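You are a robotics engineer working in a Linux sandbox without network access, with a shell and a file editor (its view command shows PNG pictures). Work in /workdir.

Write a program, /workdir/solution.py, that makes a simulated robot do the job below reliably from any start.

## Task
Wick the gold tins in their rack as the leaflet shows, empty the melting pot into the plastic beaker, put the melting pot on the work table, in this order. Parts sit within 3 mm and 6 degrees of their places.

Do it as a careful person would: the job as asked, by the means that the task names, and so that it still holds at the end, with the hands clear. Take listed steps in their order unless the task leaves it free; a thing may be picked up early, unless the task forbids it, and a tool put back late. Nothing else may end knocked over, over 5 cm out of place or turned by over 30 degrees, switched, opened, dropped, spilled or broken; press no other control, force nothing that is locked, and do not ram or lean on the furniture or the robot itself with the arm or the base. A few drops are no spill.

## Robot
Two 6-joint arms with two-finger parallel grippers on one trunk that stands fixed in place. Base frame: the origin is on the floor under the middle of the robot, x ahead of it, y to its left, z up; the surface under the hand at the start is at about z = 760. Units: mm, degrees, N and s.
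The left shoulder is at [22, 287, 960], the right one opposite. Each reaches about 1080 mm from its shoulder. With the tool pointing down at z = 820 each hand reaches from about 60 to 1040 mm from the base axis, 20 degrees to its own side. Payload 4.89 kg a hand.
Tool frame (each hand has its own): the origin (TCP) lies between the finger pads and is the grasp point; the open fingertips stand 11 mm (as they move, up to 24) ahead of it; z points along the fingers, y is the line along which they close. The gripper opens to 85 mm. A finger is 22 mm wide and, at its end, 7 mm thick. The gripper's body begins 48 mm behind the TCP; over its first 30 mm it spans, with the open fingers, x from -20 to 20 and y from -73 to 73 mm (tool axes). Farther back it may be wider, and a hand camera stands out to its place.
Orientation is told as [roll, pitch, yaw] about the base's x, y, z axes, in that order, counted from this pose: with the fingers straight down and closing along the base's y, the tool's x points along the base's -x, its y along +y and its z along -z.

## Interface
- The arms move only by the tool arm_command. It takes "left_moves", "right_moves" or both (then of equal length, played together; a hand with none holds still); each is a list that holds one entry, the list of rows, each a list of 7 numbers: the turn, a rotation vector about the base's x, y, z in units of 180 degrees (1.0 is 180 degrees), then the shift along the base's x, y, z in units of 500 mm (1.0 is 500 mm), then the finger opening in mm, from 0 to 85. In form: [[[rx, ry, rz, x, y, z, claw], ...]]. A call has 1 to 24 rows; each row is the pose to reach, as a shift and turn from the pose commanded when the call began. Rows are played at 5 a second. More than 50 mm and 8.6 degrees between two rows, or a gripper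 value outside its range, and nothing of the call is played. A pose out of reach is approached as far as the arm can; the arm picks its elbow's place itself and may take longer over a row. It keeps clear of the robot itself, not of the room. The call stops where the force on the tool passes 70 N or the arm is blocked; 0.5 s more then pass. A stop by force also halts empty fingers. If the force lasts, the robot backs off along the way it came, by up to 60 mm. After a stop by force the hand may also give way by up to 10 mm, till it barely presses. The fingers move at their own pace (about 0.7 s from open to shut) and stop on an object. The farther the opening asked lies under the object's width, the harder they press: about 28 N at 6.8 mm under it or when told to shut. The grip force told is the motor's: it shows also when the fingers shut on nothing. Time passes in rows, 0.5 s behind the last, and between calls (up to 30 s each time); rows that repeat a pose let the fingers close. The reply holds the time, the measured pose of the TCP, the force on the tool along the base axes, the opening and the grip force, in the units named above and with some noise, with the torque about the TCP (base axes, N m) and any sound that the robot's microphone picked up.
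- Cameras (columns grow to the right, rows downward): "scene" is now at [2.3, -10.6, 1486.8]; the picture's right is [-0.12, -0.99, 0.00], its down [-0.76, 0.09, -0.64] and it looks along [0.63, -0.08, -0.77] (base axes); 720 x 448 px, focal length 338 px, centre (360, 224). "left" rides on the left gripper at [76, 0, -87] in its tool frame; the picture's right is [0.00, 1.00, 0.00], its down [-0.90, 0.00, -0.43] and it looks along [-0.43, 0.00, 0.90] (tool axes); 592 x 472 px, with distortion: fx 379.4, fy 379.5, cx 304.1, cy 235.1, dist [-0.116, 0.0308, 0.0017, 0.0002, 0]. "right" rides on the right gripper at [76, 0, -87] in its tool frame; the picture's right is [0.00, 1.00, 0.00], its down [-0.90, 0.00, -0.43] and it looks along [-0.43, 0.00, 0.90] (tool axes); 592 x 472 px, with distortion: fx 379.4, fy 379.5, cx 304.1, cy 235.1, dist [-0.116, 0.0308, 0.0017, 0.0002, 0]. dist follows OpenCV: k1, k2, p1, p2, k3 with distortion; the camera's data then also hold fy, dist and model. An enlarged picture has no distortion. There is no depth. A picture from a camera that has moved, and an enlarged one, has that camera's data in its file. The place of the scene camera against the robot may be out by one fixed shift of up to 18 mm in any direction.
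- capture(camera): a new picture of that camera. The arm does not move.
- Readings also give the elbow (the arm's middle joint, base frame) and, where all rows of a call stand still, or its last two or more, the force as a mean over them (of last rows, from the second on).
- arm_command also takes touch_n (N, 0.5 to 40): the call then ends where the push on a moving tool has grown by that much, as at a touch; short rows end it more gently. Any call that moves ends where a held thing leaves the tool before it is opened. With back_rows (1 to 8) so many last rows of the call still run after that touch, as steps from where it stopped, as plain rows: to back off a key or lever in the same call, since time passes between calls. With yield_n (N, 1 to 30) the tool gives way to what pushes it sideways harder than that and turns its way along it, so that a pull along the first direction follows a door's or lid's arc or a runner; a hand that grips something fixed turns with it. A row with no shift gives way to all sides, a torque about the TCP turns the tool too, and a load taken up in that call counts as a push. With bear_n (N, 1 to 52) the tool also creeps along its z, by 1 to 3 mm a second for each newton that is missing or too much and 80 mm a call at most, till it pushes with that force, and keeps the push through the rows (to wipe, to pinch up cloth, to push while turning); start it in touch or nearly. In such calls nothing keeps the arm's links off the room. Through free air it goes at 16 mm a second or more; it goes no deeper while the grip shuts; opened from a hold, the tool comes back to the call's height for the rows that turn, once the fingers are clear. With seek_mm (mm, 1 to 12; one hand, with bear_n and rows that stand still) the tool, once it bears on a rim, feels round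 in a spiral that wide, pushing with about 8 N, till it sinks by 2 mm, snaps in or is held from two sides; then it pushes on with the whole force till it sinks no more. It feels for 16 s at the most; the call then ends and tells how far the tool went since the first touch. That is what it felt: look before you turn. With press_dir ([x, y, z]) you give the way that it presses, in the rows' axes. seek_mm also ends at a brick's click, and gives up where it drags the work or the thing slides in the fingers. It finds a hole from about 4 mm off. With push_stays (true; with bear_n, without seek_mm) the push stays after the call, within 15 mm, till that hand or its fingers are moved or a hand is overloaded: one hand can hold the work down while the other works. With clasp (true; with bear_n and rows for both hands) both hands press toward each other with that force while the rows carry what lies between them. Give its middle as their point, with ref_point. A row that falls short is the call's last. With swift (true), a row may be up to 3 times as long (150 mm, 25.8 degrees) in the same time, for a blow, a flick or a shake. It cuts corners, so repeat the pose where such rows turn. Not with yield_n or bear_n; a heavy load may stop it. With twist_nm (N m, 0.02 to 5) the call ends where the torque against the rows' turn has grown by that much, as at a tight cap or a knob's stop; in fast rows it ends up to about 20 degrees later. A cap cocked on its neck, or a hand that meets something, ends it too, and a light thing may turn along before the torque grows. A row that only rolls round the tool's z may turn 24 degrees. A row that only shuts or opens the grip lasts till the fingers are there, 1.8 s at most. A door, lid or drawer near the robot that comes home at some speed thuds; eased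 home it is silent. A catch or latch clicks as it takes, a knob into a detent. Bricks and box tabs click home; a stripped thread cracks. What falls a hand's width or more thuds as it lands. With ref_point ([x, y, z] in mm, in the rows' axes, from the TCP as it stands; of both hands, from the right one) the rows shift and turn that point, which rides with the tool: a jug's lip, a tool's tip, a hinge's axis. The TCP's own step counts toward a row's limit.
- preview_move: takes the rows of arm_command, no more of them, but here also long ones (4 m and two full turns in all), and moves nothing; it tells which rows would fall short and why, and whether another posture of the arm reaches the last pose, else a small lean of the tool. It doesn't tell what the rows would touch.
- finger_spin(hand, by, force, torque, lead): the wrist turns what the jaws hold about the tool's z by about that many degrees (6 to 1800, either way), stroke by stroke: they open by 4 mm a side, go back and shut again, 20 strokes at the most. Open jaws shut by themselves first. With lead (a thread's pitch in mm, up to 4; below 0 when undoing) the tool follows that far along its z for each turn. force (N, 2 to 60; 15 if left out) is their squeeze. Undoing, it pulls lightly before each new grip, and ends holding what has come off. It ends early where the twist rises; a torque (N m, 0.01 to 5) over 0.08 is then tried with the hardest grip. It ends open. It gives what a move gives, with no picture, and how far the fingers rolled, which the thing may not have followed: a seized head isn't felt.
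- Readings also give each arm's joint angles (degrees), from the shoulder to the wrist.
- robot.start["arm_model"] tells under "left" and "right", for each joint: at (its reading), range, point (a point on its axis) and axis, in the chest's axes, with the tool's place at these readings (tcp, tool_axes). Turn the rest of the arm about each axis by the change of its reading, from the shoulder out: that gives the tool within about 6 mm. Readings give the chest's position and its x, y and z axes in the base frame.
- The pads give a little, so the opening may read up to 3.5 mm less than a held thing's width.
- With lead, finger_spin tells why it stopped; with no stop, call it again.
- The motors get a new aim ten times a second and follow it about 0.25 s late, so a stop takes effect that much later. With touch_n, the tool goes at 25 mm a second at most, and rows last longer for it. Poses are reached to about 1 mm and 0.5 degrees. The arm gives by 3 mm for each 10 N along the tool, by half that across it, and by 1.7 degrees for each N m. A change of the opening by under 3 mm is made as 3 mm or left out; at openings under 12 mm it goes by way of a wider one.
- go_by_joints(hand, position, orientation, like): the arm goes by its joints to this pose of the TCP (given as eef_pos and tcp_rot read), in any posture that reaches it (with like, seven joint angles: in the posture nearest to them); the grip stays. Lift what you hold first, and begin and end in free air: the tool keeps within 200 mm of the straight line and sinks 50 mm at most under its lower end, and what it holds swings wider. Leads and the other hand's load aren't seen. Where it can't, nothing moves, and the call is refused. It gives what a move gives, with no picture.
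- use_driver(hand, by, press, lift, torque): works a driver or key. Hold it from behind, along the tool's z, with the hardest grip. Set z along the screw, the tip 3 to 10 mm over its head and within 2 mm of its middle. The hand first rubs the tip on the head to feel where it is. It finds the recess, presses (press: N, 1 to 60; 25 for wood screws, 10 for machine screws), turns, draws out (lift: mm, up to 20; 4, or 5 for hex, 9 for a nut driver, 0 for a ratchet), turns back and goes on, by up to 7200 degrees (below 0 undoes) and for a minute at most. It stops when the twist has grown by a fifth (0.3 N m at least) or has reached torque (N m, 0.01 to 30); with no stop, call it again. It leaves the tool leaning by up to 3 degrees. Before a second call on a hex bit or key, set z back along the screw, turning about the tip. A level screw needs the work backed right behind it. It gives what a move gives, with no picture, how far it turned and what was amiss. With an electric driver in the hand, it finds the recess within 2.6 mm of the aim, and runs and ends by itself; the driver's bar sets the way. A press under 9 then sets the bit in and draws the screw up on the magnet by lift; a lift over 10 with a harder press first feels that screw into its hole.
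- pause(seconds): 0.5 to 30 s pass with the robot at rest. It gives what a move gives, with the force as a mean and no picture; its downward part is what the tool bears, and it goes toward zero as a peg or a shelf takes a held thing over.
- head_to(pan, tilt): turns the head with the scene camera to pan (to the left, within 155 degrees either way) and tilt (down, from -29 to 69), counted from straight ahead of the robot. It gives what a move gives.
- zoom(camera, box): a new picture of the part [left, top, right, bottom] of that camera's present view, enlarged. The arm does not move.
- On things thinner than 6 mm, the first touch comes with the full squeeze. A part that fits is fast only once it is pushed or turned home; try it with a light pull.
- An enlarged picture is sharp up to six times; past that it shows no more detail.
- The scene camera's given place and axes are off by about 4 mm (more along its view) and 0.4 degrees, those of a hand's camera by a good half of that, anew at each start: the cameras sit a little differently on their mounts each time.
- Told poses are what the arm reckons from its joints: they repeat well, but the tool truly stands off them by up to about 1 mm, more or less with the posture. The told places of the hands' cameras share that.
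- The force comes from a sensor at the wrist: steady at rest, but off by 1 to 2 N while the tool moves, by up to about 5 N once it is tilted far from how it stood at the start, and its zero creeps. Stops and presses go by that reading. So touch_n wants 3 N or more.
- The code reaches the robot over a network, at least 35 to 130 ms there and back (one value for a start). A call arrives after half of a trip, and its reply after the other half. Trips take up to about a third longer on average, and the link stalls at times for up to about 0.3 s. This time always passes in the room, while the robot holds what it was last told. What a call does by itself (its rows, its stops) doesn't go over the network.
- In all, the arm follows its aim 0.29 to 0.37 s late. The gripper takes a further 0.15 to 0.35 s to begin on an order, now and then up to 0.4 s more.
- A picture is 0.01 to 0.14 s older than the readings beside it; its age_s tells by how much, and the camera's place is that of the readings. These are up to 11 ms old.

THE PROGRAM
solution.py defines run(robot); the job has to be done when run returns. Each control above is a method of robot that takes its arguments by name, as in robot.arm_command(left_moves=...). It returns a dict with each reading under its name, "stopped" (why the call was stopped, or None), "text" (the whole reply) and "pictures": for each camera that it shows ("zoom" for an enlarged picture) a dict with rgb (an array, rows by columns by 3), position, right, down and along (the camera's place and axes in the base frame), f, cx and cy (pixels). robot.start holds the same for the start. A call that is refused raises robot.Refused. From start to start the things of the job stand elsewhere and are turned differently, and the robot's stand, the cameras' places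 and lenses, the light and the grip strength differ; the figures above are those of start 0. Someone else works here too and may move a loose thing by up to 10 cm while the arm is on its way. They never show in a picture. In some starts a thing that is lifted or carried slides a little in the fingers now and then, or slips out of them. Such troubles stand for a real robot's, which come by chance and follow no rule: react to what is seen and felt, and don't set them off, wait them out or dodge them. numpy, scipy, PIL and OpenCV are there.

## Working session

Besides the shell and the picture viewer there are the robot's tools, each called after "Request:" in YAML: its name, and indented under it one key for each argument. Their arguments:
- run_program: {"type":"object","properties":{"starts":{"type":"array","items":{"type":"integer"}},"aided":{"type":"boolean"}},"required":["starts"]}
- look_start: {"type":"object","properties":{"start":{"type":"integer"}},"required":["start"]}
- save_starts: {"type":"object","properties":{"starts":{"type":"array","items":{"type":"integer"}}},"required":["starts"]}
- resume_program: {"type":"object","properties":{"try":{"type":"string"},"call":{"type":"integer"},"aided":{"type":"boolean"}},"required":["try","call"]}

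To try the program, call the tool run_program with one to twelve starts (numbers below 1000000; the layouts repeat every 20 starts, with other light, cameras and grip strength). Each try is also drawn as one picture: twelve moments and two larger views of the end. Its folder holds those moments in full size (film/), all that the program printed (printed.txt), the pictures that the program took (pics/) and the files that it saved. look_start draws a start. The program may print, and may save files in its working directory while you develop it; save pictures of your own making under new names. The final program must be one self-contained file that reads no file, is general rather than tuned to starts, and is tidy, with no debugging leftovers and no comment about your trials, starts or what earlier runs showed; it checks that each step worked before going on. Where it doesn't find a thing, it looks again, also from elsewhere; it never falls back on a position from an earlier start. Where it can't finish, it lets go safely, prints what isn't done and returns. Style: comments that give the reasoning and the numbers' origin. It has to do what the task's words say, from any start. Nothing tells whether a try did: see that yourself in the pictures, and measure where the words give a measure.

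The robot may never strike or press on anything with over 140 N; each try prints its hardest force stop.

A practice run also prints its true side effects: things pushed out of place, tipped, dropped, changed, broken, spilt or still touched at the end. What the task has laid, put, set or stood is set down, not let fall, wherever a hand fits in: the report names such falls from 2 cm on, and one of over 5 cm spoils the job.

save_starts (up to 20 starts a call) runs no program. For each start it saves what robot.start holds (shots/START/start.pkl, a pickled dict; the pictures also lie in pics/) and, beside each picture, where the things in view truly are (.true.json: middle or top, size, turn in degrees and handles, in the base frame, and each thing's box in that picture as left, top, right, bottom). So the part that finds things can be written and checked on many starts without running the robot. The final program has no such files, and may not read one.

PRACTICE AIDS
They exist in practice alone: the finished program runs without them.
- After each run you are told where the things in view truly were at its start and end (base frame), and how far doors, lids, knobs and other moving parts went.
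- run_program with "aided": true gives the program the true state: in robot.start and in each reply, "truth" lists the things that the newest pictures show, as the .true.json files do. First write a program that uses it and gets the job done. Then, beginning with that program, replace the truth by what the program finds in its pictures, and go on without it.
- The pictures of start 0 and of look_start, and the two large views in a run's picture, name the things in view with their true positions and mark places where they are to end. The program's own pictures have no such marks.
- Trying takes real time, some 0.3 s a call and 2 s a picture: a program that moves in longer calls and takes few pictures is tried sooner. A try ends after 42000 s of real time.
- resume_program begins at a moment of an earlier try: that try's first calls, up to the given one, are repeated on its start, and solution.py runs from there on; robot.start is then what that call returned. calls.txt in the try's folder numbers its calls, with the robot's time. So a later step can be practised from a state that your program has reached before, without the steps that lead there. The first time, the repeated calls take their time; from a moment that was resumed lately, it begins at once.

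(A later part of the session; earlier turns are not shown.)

View /workdir/pics/m.png

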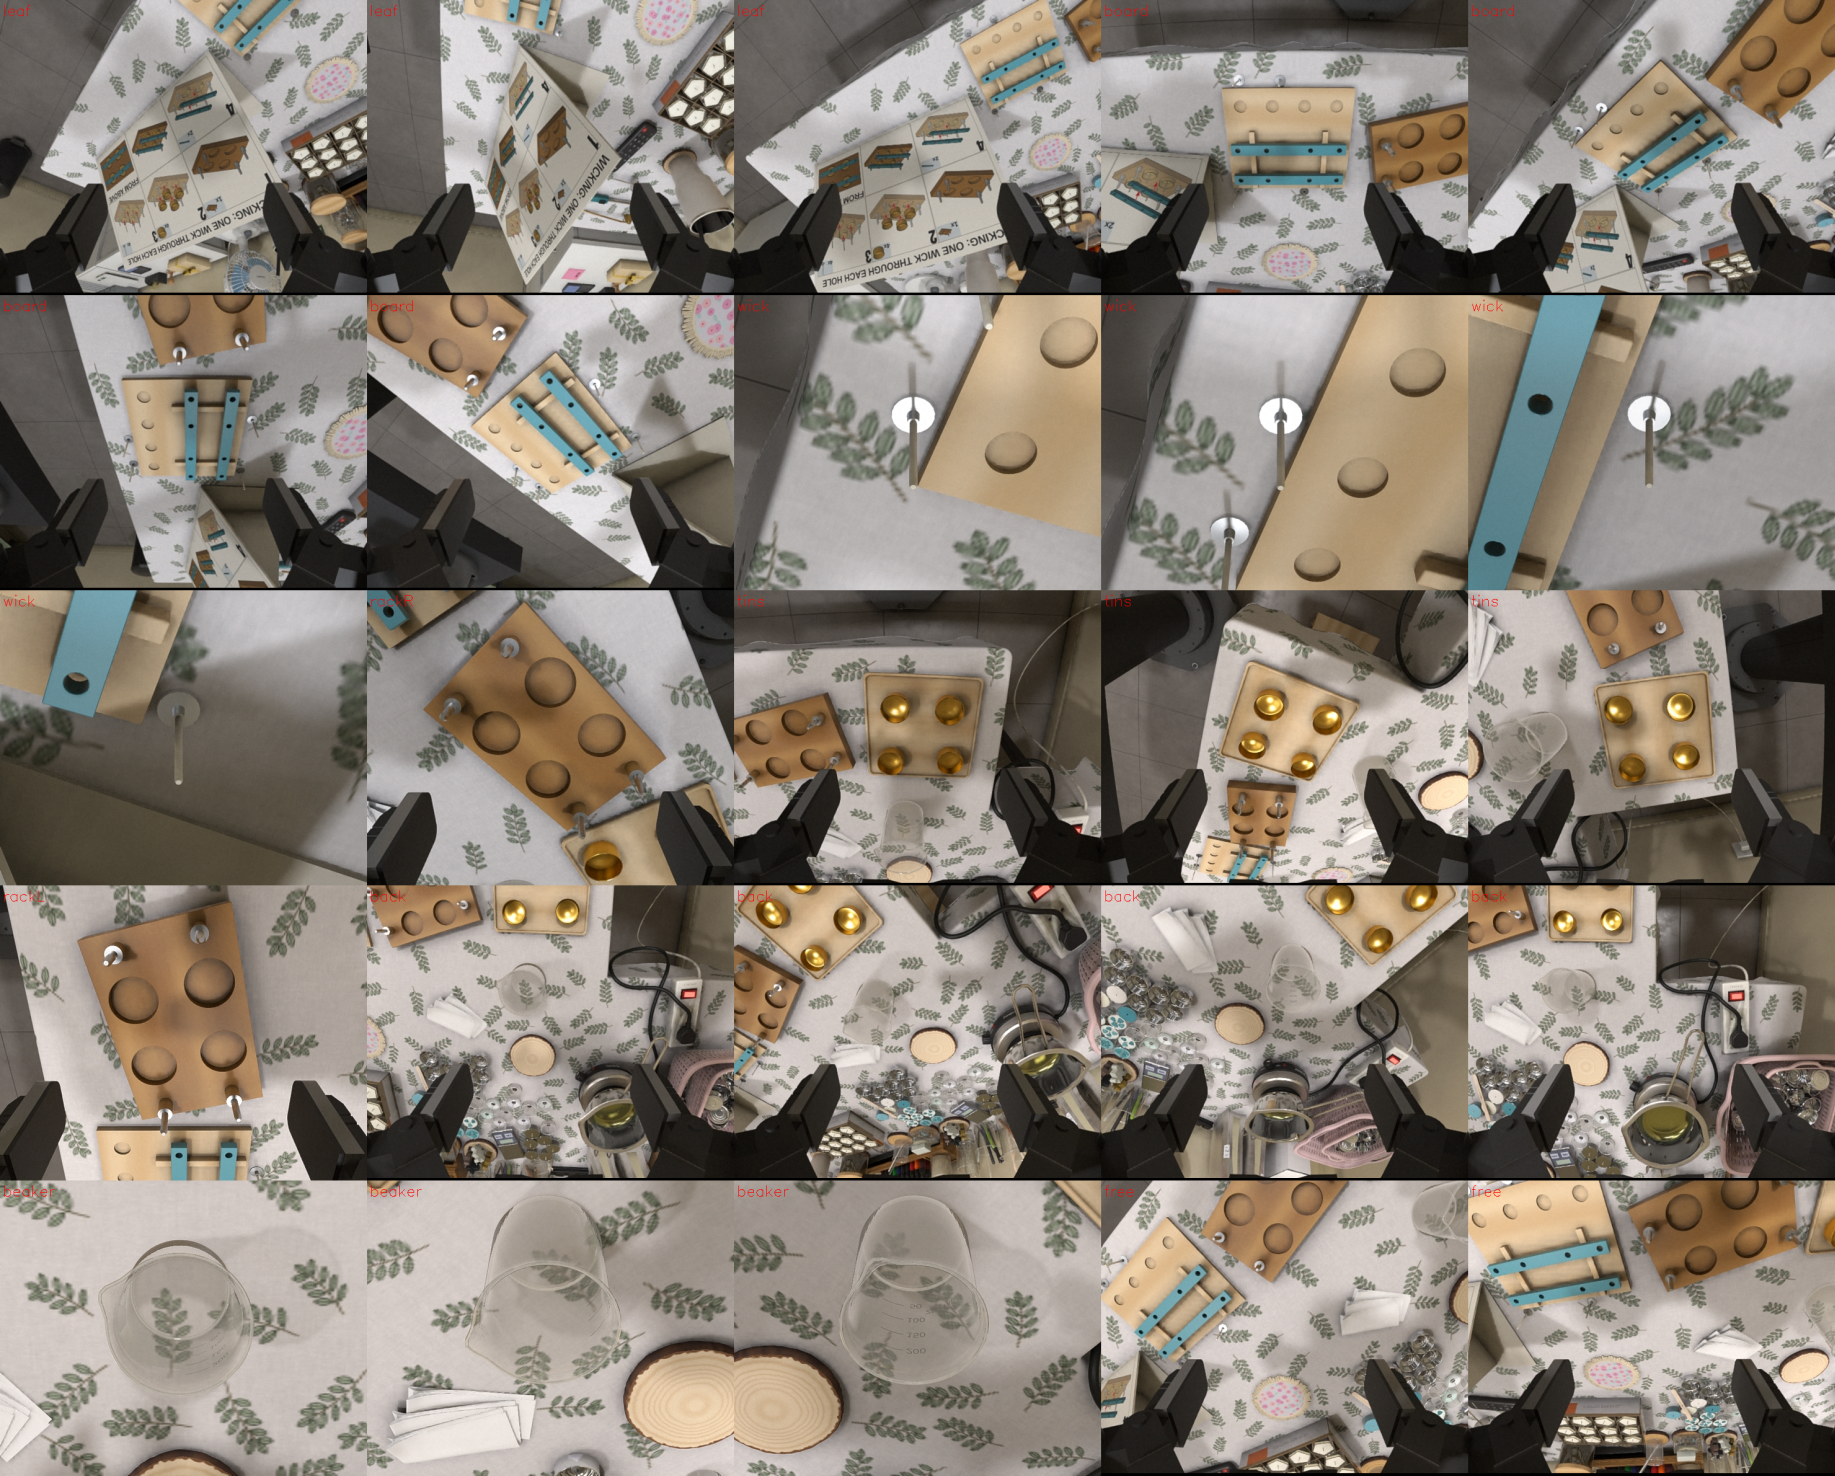

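Request:
run_program:
  starts: [24,25,27,29,32,33,35,37]
  aided: true

```text
start 24: the program ran to its end; ended at 111 s after 60 calls; force stops 0; side effects: none; picture: runs/011_start24/film.png
truly, at the start (base frame, mm): wicking rack middle [606.0, -53.0, 790.0], turned 13.0 degrees; gold tealight tin middle [596.0, 174.0, 773.0], turned -98.0 degrees; gold tealight tin middle [590.0, 117.0, 773.0], turned 67.0 degrees; gold tealight tin middle [525.0, 184.0, 773.0], turned -98.0 degrees; gold tealight tin middle [507.0, 123.0, 773.0], turned 129.0 degrees; tabbed wick middle [457.0, -176.0, 780.0], turned -158.0 degrees; tabbed wick middle [459.0, -235.0, 780.0], turned -1.0 degrees; tabbed wick middle [644.0, -156.0, 780.0], turned 9.0 degrees; tabbed wick middle [456.0, -290.0, 780.0], turned -114.0 degrees; wick bar middle [555.0, -235.0, 779.0], turned -90.0 degrees; wick bar middle [605.0, -235.0, 779.0], turned -90.0 degrees; melting pot middle [876.0, 326.0, 864.0], turned -106.0 degrees; plastic beaker middle [733.0, 152.0, 805.0], turned 167.0 degrees; work table top [865.0, -323.0, 760.0], turned -90.0 degrees; tin board middle [556.0, 143.0, 764.0], turned -98.0 degrees
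truly, at the end (base frame, mm): wicking rack middle [606.0, -53.0, 790.0], turned 13.0 degrees; gold tealight tin middle [596.0, 174.0, 773.0], turned -98.0 degrees; gold tealight tin middle [590.0, 117.0, 773.0], turned 67.0 degrees; gold tealight tin middle [525.0, 184.0, 773.0], turned -98.0 degrees; gold tealight tin middle [507.0, 123.0, 773.0], turned 129.0 degrees; tabbed wick middle [457.0, -176.0, 780.0], turned -158.0 degrees; tabbed wick middle [459.0, -235.0, 780.0], turned -1.0 degrees; tabbed wick middle [644.0, -156.0, 780.0], turned 9.0 degrees; tabbed wick middle [456.0, -290.0, 780.0], turned -114.0 degrees; wick bar middle [555.0, -235.0, 779.0], turned -90.0 degrees; wick bar middle [605.0, -235.0, 779.0], turned -90.0 degrees; melting pot middle [876.0, 326.0, 864.0], turned -106.0 degrees; plastic beaker middle [733.0, 152.0, 805.0], turned 167.0 degrees; work table top [865.0, -323.0, 760.0], turned -90.0 degrees; wick board middle [550.0, -235.0, 767.0], turned -90.0 degrees; paper tissue middle [781.0, -14.0, 767.0], its own corners [[785.0, 36.0, 766.0], [781.0, 36.0, 766.0], [781.0, 36.0, 767.0], [785.0, 35.0, 767.0]], 29% lying open
truly, parts that move: power strip switch turns from -12 (shut) to 12 (open) degrees: 12 at the start, 12 to 12 on the way, 12 at the end; heat dial turns from 0 (shut) to 180 (open) degrees: 0 at the start, 0 to 0 on the way, 0 at the end
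{'wicking leaflet': (573.0, -568.0, 893.0)} 4

start 25: the program ran to its end; ended at 107 s after 60 calls; force stops 0; side effects: none; picture: runs/011_start25/film.png
truly, at the start (base frame, mm): wicking rack middle [404.0, 29.0, 790.0], turned 48.0 degrees; gold tealight tin middle [443.0, 273.0, 773.0], turned -88.0 degrees; gold tealight tin middle [445.0, 201.0, 773.0], turned -88.0 degrees; gold tealight tin middle [351.0, 274.0, 773.0], turned -61.0 degrees; gold tealight tin middle [373.0, 199.0, 773.0], turned -88.0 degrees; tabbed wick middle [307.0, -102.0, 780.0], turned -157.0 degrees; tabbed wick middle [488.0, -174.0, 780.0], turned 11.0 degrees; tabbed wick middle [345.0, -207.0, 784.0], turned -90.0 degrees; wick bar middle [405.0, -185.0, 779.0], turned -90.0 degrees; wick bar middle [455.0, -185.0, 779.0], turned -90.0 degrees; melting pot middle [713.0, 373.0, 864.0], turned -110.0 degrees; plastic beaker middle [528.0, 195.0, 805.0], turned 103.0 degrees; work table top [715.0, -273.0, 760.0], turned -90.0 degrees; empty tealight tin middle [751.0, 545.0, 872.0], turned -80.0 degrees; empty tealight tin middle [725.0, 556.0, 868.0], turned -93.0 degrees; empty tealight tin middle [713.0, 552.0, 847.0], turned -74.0 degrees
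truly, at the end (base frame, mm): wicking rack middle [404.0, 29.0, 790.0], turned 48.0 degrees; gold tealight tin middle [443.0, 273.0, 773.0], turned -88.0 degrees; gold tealight tin middle [445.0, 201.0, 773.0], turned -88.0 degrees; gold tealight tin middle [351.0, 274.0, 773.0], turned -61.0 degrees; gold tealight tin middle [373.0, 199.0, 773.0], turned -88.0 degrees; tabbed wick middle [307.0, -102.0, 780.0], turned -157.0 degrees; tabbed wick middle [488.0, -174.0, 780.0], turned 11.0 degrees; tabbed wick middle [345.0, -207.0, 784.0], turned -90.0 degrees; tabbed wick middle [345.0, -251.0, 784.0], turned -90.0 degrees; wick bar middle [405.0, -185.0, 779.0], turned -90.0 degrees; wick bar middle [455.0, -185.0, 779.0], turned -90.0 degrees; melting pot middle [713.0, 373.0, 864.0], turned -110.0 degrees; plastic beaker middle [528.0, 195.0, 805.0], turned 103.0 degrees; work table top [715.0, -273.0, 760.0], turned -90.0 degrees; wick board middle [400.0, -185.0, 767.0], turned -90.0 degrees; paper tissue middle [624.0, 48.0, 765.0], its own corners [[638.0, 96.0, 762.0], [634.0, 96.0, 762.0], [634.0, 96.0, 763.0], [638.0, 95.0, 764.0]], 28% lying open
truly, parts that move: power strip switch turns from -12 (shut) to 12 (open) degrees: 12 at the start, 12 to 12 on the way, 12 at the end; heat dial turns from 0 (shut) to 180 (open) degrees: 0 at the start, 0 to 0 on the way, 0 at the end
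{'wicking leaflet': (523.0, -532.0, 893.0)} 4

start 27: the program ran to its end; ended at 110 s after 60 calls; force stops 0; side effects: none; picture: runs/011_start27/film.png
truly, at the start (base frame, mm): wicking rack middle [577.0, 39.0, 790.0], turned -86.0 degrees; gold tealight tin middle [511.0, 260.0, 773.0], turned -90.0 degrees; gold tealight tin middle [511.0, 188.0, 773.0], turned -90.0 degrees; gold tealight tin middle [439.0, 261.0, 773.0], turned -90.0 degrees; gold tealight tin middle [428.0, 202.0, 773.0], turned 88.0 degrees; tabbed wick middle [445.0, -119.0, 784.0], turned -90.0 degrees; tabbed wick middle [588.0, -158.0, 780.0], turned 18.0 degrees; tabbed wick middle [445.0, -207.0, 784.0], turned -90.0 degrees; tabbed wick middle [460.0, -83.0, 780.0], turned 103.0 degrees; wick bar middle [505.0, -185.0, 779.0], turned -90.0 degrees; wick bar middle [555.0, -185.0, 779.0], turned -90.0 degrees; melting pot middle [819.0, 370.0, 864.0], turned -110.0 degrees; plastic beaker middle [742.0, 174.0, 816.0], turned 115.0 degrees; work table top [815.0, -273.0, 760.0], turned -90.0 degrees; wick board middle [500.0, -185.0, 767.0], turned -90.0 degrees; wicking leaflet middle [584.0, -506.0, 893.0], turned -92.0 degrees
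truly, at the end (base frame, mm): wicking rack middle [577.0, 39.0, 790.0], turned -86.0 degrees; gold tealight tin middle [511.0, 260.0, 773.0], turned -90.0 degrees; gold tealight tin middle [511.0, 188.0, 773.0], turned -90.0 degrees; gold tealight tin middle [439.0, 261.0, 773.0], turned -90.0 degrees; gold tealight tin middle [428.0, 202.0, 773.0], turned 88.0 degrees; tabbed wick middle [445.0, -119.0, 784.0], turned -90.0 degrees; tabbed wick middle [588.0, -158.0, 780.0], turned 18.0 degrees; tabbed wick middle [445.0, -207.0, 784.0], turned -90.0 degrees; tabbed wick middle [460.0, -83.0, 780.0], turned 103.0 degrees; wick bar middle [505.0, -185.0, 779.0], turned -90.0 degrees; wick bar middle [555.0, -185.0, 779.0], turned -90.0 degrees; melting pot middle [819.0, 370.0, 864.0], turned -110.0 degrees; plastic beaker middle [742.0, 174.0, 816.0], turned 115.0 degrees; work table top [815.0, -273.0, 760.0], turned -90.0 degrees; wick board middle [500.0, -185.0, 767.0], turned -90.0 degrees; paper tissue middle [724.0, 48.0, 765.0], its own corners [[738.0, 96.0, 762.0], [734.0, 96.0, 762.0], [734.0, 96.0, 763.0], [738.0, 95.0, 764.0]], 28% lying open
truly, parts that move: power strip switch turns from -12 (shut) to 12 (open) degrees: 12 at the start, 12 to 12 on the way, 12 at the end; heat dial turns from 0 (shut) to 180 (open) degrees: 0 at the start, 0 to 0 on the way, 0 at the end
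{'wicking leaflet': (584.0, -506.0, 893.0)} 4

start 29: the program ran to its end; ended at 107 s after 60 calls; force stops 0; side effects: none; picture: runs/011_start29/film.png
truly, at the start (base frame, mm): wicking rack middle [601.0, -120.0, 790.0], turned -95.0 degrees; gold tealight tin middle [537.0, 119.0, 773.0], turned -93.0 degrees; gold tealight tin middle [533.0, 47.0, 773.0], turned -93.0 degrees; gold tealight tin middle [465.0, 123.0, 773.0], turned -93.0 degrees; gold tealight tin middle [461.0, 51.0, 773.0], turned -93.0 degrees; tabbed wick middle [591.0, -337.0, 780.0], turned -126.0 degrees; tabbed wick middle [445.0, -313.0, 784.0], turned -90.0 degrees; tabbed wick middle [406.0, -337.0, 780.0], turned 84.0 degrees; tabbed wick middle [410.0, -418.0, 780.0], turned 27.0 degrees; wick bar middle [505.0, -335.0, 779.0], turned -90.0 degrees; wick bar middle [555.0, -335.0, 779.0], turned -90.0 degrees; melting pot middle [840.0, 220.0, 864.0], turned -101.0 degrees; plastic beaker middle [635.0, 44.0, 805.0], turned -78.0 degrees; work table top [815.0, -423.0, 760.0], turned -90.0 degrees; wick board middle [500.0, -335.0, 767.0], turned -90.0 degrees; tin board middle [499.0, 85.0, 764.0], turned -93.0 degrees
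truly, at the end (base frame, mm): wicking rack middle [601.0, -120.0, 790.0], turned -95.0 degrees; gold tealight tin middle [537.0, 119.0, 773.0], turned -93.0 degrees; gold tealight tin middle [533.0, 47.0, 773.0], turned -93.0 degrees; gold tealight tin middle [465.0, 123.0, 773.0], turned -93.0 degrees; gold tealight tin middle [461.0, 51.0, 773.0], turned -93.0 degrees; tabbed wick middle [591.0, -337.0, 780.0], turned -126.0 degrees; tabbed wick middle [445.0, -313.0, 784.0], turned -90.0 degrees; tabbed wick middle [406.0, -337.0, 780.0], turned 84.0 degrees; tabbed wick middle [410.0, -418.0, 780.0], turned 27.0 degrees; wick bar middle [505.0, -335.0, 779.0], turned -90.0 degrees; wick bar middle [555.0, -335.0, 779.0], turned -90.0 degrees; melting pot middle [840.0, 220.0, 864.0], turned -101.0 degrees; plastic beaker middle [635.0, 44.0, 805.0], turned -78.0 degrees; work table top [815.0, -423.0, 760.0], turned -90.0 degrees; paper tissue middle [731.0, -114.0, 767.0], its own corners [[735.0, -64.0, 766.0], [731.0, -64.0, 766.0], [731.0, -64.0, 767.0], [735.0, -65.0, 767.0]], 29% lying open; paper tissue middle [724.0, -102.0, 765.0], its own corners [[738.0, -54.0, 762.0], [734.0, -54.0, 762.0], [734.0, -54.0, 763.0], [738.0, -55.0, 764.0]], 28% lying open
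truly, parts that move: power strip switch turns from -12 (shut) to 12 (open) degrees: 12 at the start, 12 to 12 on the way, 12 at the end
{'wicking leaflet': (625.0, -678.0, 893.0)} 4

start 32: the program ran to its end; ended at 106 s after 60 calls; force stops 0; side effects: none; picture: runs/011_start32/film.png
truly, at the start (base frame, mm): wicking rack middle [421.0, -15.0, 790.0], turned -171.0 degrees; gold tealight tin middle [424.0, 224.0, 773.0], turned -78.0 degrees; gold tealight tin middle [440.0, 154.0, 773.0], turned -78.0 degrees; gold tealight tin middle [354.0, 208.0, 773.0], turned -78.0 degrees; gold tealight tin middle [369.0, 138.0, 773.0], turned -78.0 degrees; tabbed wick middle [262.0, -193.0, 780.0], turned 148.0 degrees; tabbed wick middle [295.0, -213.0, 784.0], turned -90.0 degrees; tabbed wick middle [258.0, -295.0, 780.0], turned 92.0 degrees; tabbed wick middle [438.0, -172.0, 780.0], turned -8.0 degrees; wick bar middle [355.0, -235.0, 779.0], turned -90.0 degrees; wick bar middle [405.0, -235.0, 779.0], turned -90.0 degrees; melting pot middle [684.0, 320.0, 864.0], turned -105.0 degrees; plastic beaker middle [585.0, 121.0, 810.0], turned 88.0 degrees; work table top [665.0, -322.0, 760.0], turned -90.0 degrees; tin board middle [397.0, 181.0, 764.0], turned -78.0 degrees; power strip switch middle [511.0, 446.0, 790.0], turned to 12.0 degrees (shut -12.0, open 12.0)
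truly, at the end (base frame, mm): wicking rack middle [421.0, -15.0, 790.0], turned -171.0 degrees; gold tealight tin middle [424.0, 224.0, 773.0], turned -78.0 degrees; gold tealight tin middle [440.0, 154.0, 773.0], turned -78.0 degrees; gold tealight tin middle [354.0, 208.0, 773.0], turned -78.0 degrees; gold tealight tin middle [369.0, 138.0, 773.0], turned -78.0 degrees; tabbed wick middle [262.0, -193.0, 780.0], turned 148.0 degrees; tabbed wick middle [295.0, -213.0, 784.0], turned -90.0 degrees; tabbed wick middle [258.0, -295.0, 780.0], turned 92.0 degrees; tabbed wick middle [438.0, -172.0, 780.0], turned -8.0 degrees; wick bar middle [355.0, -235.0, 779.0], turned -90.0 degrees; wick bar middle [405.0, -235.0, 779.0], turned -90.0 degrees; melting pot middle [684.0, 320.0, 864.0], turned -105.0 degrees; plastic beaker middle [585.0, 121.0, 810.0], turned 88.0 degrees; work table top [665.0, -322.0, 760.0], turned -90.0 degrees; wick board middle [350.0, -235.0, 767.0], turned -90.0 degrees; paper tissue middle [574.0, -2.0, 765.0], its own corners [[588.0, 46.0, 762.0], [584.0, 47.0, 762.0], [584.0, 46.0, 763.0], [588.0, 45.0, 764.0]], 28% lying open
truly, parts that move: power strip switch turns from -12 (shut) to 12 (open) degrees: 12 at the start, 12 to 12 on the way, 12 at the end; heat dial turns from 0 (shut) to 180 (open) degrees: 0 at the start, 0 to 0 on the way, 0 at the end
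{'wicking leaflet': (416.0, -556.0, 893.0)} 4

start 33: the program ran to its end; ended at 107 s after 60 calls; force stops 0; side effects: none; picture: runs/011_start33/film.png
truly, at the start (base frame, mm): wicking rack middle [530.0, -109.0, 790.0], turned -101.0 degrees; gold tealight tin middle [512.0, 129.0, 773.0], turned -88.0 degrees; gold tealight tin middle [514.0, 57.0, 773.0], turned -88.0 degrees; gold tealight tin middle [440.0, 127.0, 773.0], turned -88.0 degrees; gold tealight tin middle [448.0, 36.0, 773.0], turned 90.0 degrees; tabbed wick middle [432.0, -248.0, 784.0], turned -89.0 degrees; tabbed wick middle [592.0, -250.0, 780.0], turned -139.0 degrees; tabbed wick middle [433.0, -336.0, 784.0], turned -89.0 degrees; tabbed wick middle [594.0, -396.0, 780.0], turned 102.0 degrees; wick bar middle [492.0, -314.0, 779.0], turned -89.0 degrees; wick bar middle [542.0, -313.0, 779.0], turned -89.0 degrees; melting pot middle [824.0, 224.0, 864.0], turned -108.0 degrees; plastic beaker middle [691.0, 26.0, 805.0], turned 139.0 degrees; work table top [815.0, -422.0, 760.0], turned -90.0 degrees; wick board middle [487.0, -314.0, 767.0], turned -89.0 degrees; tin board middle [477.0, 92.0, 764.0], turned -88.0 degrees
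truly, at the end (base frame, mm): wicking rack middle [530.0, -109.0, 790.0], turned -101.0 degrees; gold tealight tin middle [512.0, 129.0, 773.0], turned -88.0 degrees; gold tealight tin middle [514.0, 57.0, 773.0], turned -88.0 degrees; gold tealight tin middle [440.0, 127.0, 773.0], turned -88.0 degrees; gold tealight tin middle [448.0, 36.0, 773.0], turned 90.0 degrees; tabbed wick middle [432.0, -248.0, 784.0], turned -89.0 degrees; tabbed wick middle [592.0, -250.0, 780.0], turned -139.0 degrees; tabbed wick middle [433.0, -336.0, 784.0], turned -89.0 degrees; tabbed wick middle [594.0, -396.0, 780.0], turned 102.0 degrees; wick bar middle [492.0, -314.0, 779.0], turned -89.0 degrees; wick bar middle [542.0, -313.0, 779.0], turned -89.0 degrees; melting pot middle [824.0, 224.0, 864.0], turned -108.0 degrees; plastic beaker middle [691.0, 26.0, 805.0], turned 139.0 degrees; work table top [815.0, -422.0, 760.0], turned -90.0 degrees; wick board middle [487.0, -314.0, 767.0], turned -89.0 degrees; paper tissue middle [724.0, -102.0, 765.0], its own corners [[738.0, -54.0, 762.0], [734.0, -53.0, 762.0], [734.0, -54.0, 763.0], [738.0, -55.0, 764.0]], 28% lying open
truly, parts that move: power strip switch turns from -12 (shut) to 12 (open) degrees: 12 at the start, 12 to 12 on the way, 12 at the end; heat dial turns from 0 (shut) to 180 (open) degrees: 0 at the start, 0 to 0 on the way, 0 at the end
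{'wicking leaflet': (616.0, -664.0, 893.0)} 4

start 35: the program ran to its end; ended at 108 s after 60 calls; force stops 0; side effects: none; picture: runs/011_start35/film.png
truly, at the start (base frame, mm): wicking rack middle [440.0, -12.0, 790.0], turned -81.0 degrees; gold tealight tin middle [465.0, 218.0, 773.0], turned -95.0 degrees; gold tealight tin middle [459.0, 146.0, 773.0], turned -95.0 degrees; gold tealight tin middle [393.0, 224.0, 773.0], turned -95.0 degrees; gold tealight tin middle [371.0, 141.0, 773.0], turned 98.0 degrees; tabbed wick middle [337.0, -135.0, 780.0], turned 12.0 degrees; tabbed wick middle [307.0, -235.0, 780.0], turned 164.0 degrees; tabbed wick middle [375.0, -135.0, 780.0], turned 15.0 degrees; tabbed wick middle [319.0, -334.0, 780.0], turned 13.0 degrees; wick bar middle [405.0, -235.0, 779.0], turned -90.0 degrees; wick bar middle [455.0, -235.0, 779.0], turned -90.0 degrees; melting pot middle [721.0, 322.0, 864.0], turned -110.0 degrees; plastic beaker middle [635.0, 116.0, 816.0], turned 5.0 degrees; work table top [715.0, -323.0, 760.0], turned -90.0 degrees; fringed coaster middle [668.0, -234.0, 762.0], turned -90.0 degrees; glass votive candle middle [781.0, -282.0, 786.0], turned -48.0 degrees
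truly, at the end (base frame, mm): wicking rack middle [440.0, -12.0, 790.0], turned -81.0 degrees; gold tealight tin middle [465.0, 218.0, 773.0], turned -95.0 degrees; gold tealight tin middle [459.0, 146.0, 773.0], turned -95.0 degrees; gold tealight tin middle [393.0, 224.0, 773.0], turned -95.0 degrees; gold tealight tin middle [371.0, 141.0, 773.0], turned 98.0 degrees; tabbed wick middle [337.0, -135.0, 780.0], turned 12.0 degrees; tabbed wick middle [307.0, -235.0, 780.0], turned 164.0 degrees; tabbed wick middle [375.0, -135.0, 780.0], turned 15.0 degrees; tabbed wick middle [319.0, -334.0, 780.0], turned 13.0 degrees; wick bar middle [405.0, -235.0, 779.0], turned -90.0 degrees; wick bar middle [455.0, -235.0, 779.0], turned -90.0 degrees; melting pot middle [721.0, 322.0, 864.0], turned -110.0 degrees; plastic beaker middle [635.0, 116.0, 816.0], turned 5.0 degrees; work table top [715.0, -323.0, 760.0], turned -90.0 degrees; wick board middle [400.0, -235.0, 767.0], turned -90.0 degrees; paper tissue middle [624.0, -2.0, 765.0], its own corners [[638.0, 46.0, 762.0], [634.0, 46.0, 762.0], [634.0, 46.0, 763.0], [638.0, 45.0, 764.0]], 28% lying open
truly, parts that move: power strip switch turns from -12 (shut) to 12 (open) degrees: 12 at the start, 12 to 12 on the way, 12 at the end; heat dial turns from 0 (shut) to 180 (open) degrees: 0 at the start, 0 to 0 on the way, 0 at the end
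{'wicking leaflet': (514.0, -573.0, 893.0)} 4

start 37: the program ran to its end; ended at 111 s after 60 calls; force stops 0; side effects: none; picture: runs/011_start37/film.png
truly, at the start (base frame, mm): wicking rack middle [571.0, 81.0, 790.0], turned 170.0 degrees; gold tealight tin middle [527.0, 292.0, 773.0], turned -97.0 degrees; gold tealight tin middle [518.0, 221.0, 773.0], turned -97.0 degrees; gold tealight tin middle [456.0, 302.0, 773.0], turned -97.0 degrees; gold tealight tin middle [446.0, 230.0, 773.0], turned -97.0 degrees; tabbed wick middle [412.0, -113.0, 780.0], turned -21.0 degrees; tabbed wick middle [436.0, -33.0, 780.0], turned 42.0 degrees; tabbed wick middle [412.0, -163.0, 780.0], turned 83.0 degrees; tabbed wick middle [590.0, -198.0, 780.0], turned -142.0 degrees; wick bar middle [505.0, -135.0, 779.0], turned -90.0 degrees; wick bar middle [555.0, -135.0, 779.0], turned -90.0 degrees; melting pot middle [850.0, 427.0, 864.0], turned -101.0 degrees; plastic beaker middle [620.0, 337.0, 805.0], turned -177.0 degrees; work table top [815.0, -222.0, 760.0], turned -90.0 degrees; power strip switch middle [670.0, 541.0, 790.0], turned to 12.0 degrees (shut -12.0, open 12.0); hot plate plug middle [750.0, 553.0, 790.0], turned -82.0 degrees
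truly, at the end (base frame, mm): wicking rack middle [571.0, 81.0, 790.0], turned 170.0 degrees; gold tealight tin middle [527.0, 292.0, 773.0], turned -97.0 degrees; gold tealight tin middle [518.0, 221.0, 773.0], turned -97.0 degrees; gold tealight tin middle [456.0, 302.0, 773.0], turned -97.0 degrees; gold tealight tin middle [446.0, 230.0, 773.0], turned -97.0 degrees; tabbed wick middle [412.0, -113.0, 780.0], turned -21.0 degrees; tabbed wick middle [436.0, -33.0, 780.0], turned 42.0 degrees; tabbed wick middle [412.0, -163.0, 780.0], turned 83.0 degrees; tabbed wick middle [590.0, -198.0, 780.0], turned -142.0 degrees; wick bar middle [505.0, -135.0, 779.0], turned -90.0 degrees; wick bar middle [555.0, -135.0, 779.0], turned -90.0 degrees; melting pot middle [850.0, 427.0, 864.0], turned -101.0 degrees; plastic beaker middle [620.0, 337.0, 805.0], turned -177.0 degrees; work table top [815.0, -222.0, 760.0], turned -90.0 degrees; wick board middle [500.0, -135.0, 767.0], turned -90.0 degrees; paper tissue middle [731.0, 87.0, 767.0], its own corners [[735.0, 136.0, 766.0], [731.0, 136.0, 766.0], [731.0, 136.0, 767.0], [735.0, 136.0, 767.0]], 29% lying open
truly, parts that move: power strip switch turns from -12 (shut) to 12 (open) degrees: 12 at the start, 12 to 12 on the way, 12 at the end
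{'wicking leaflet': (620.0, -461.0, 893.0)} 4
```

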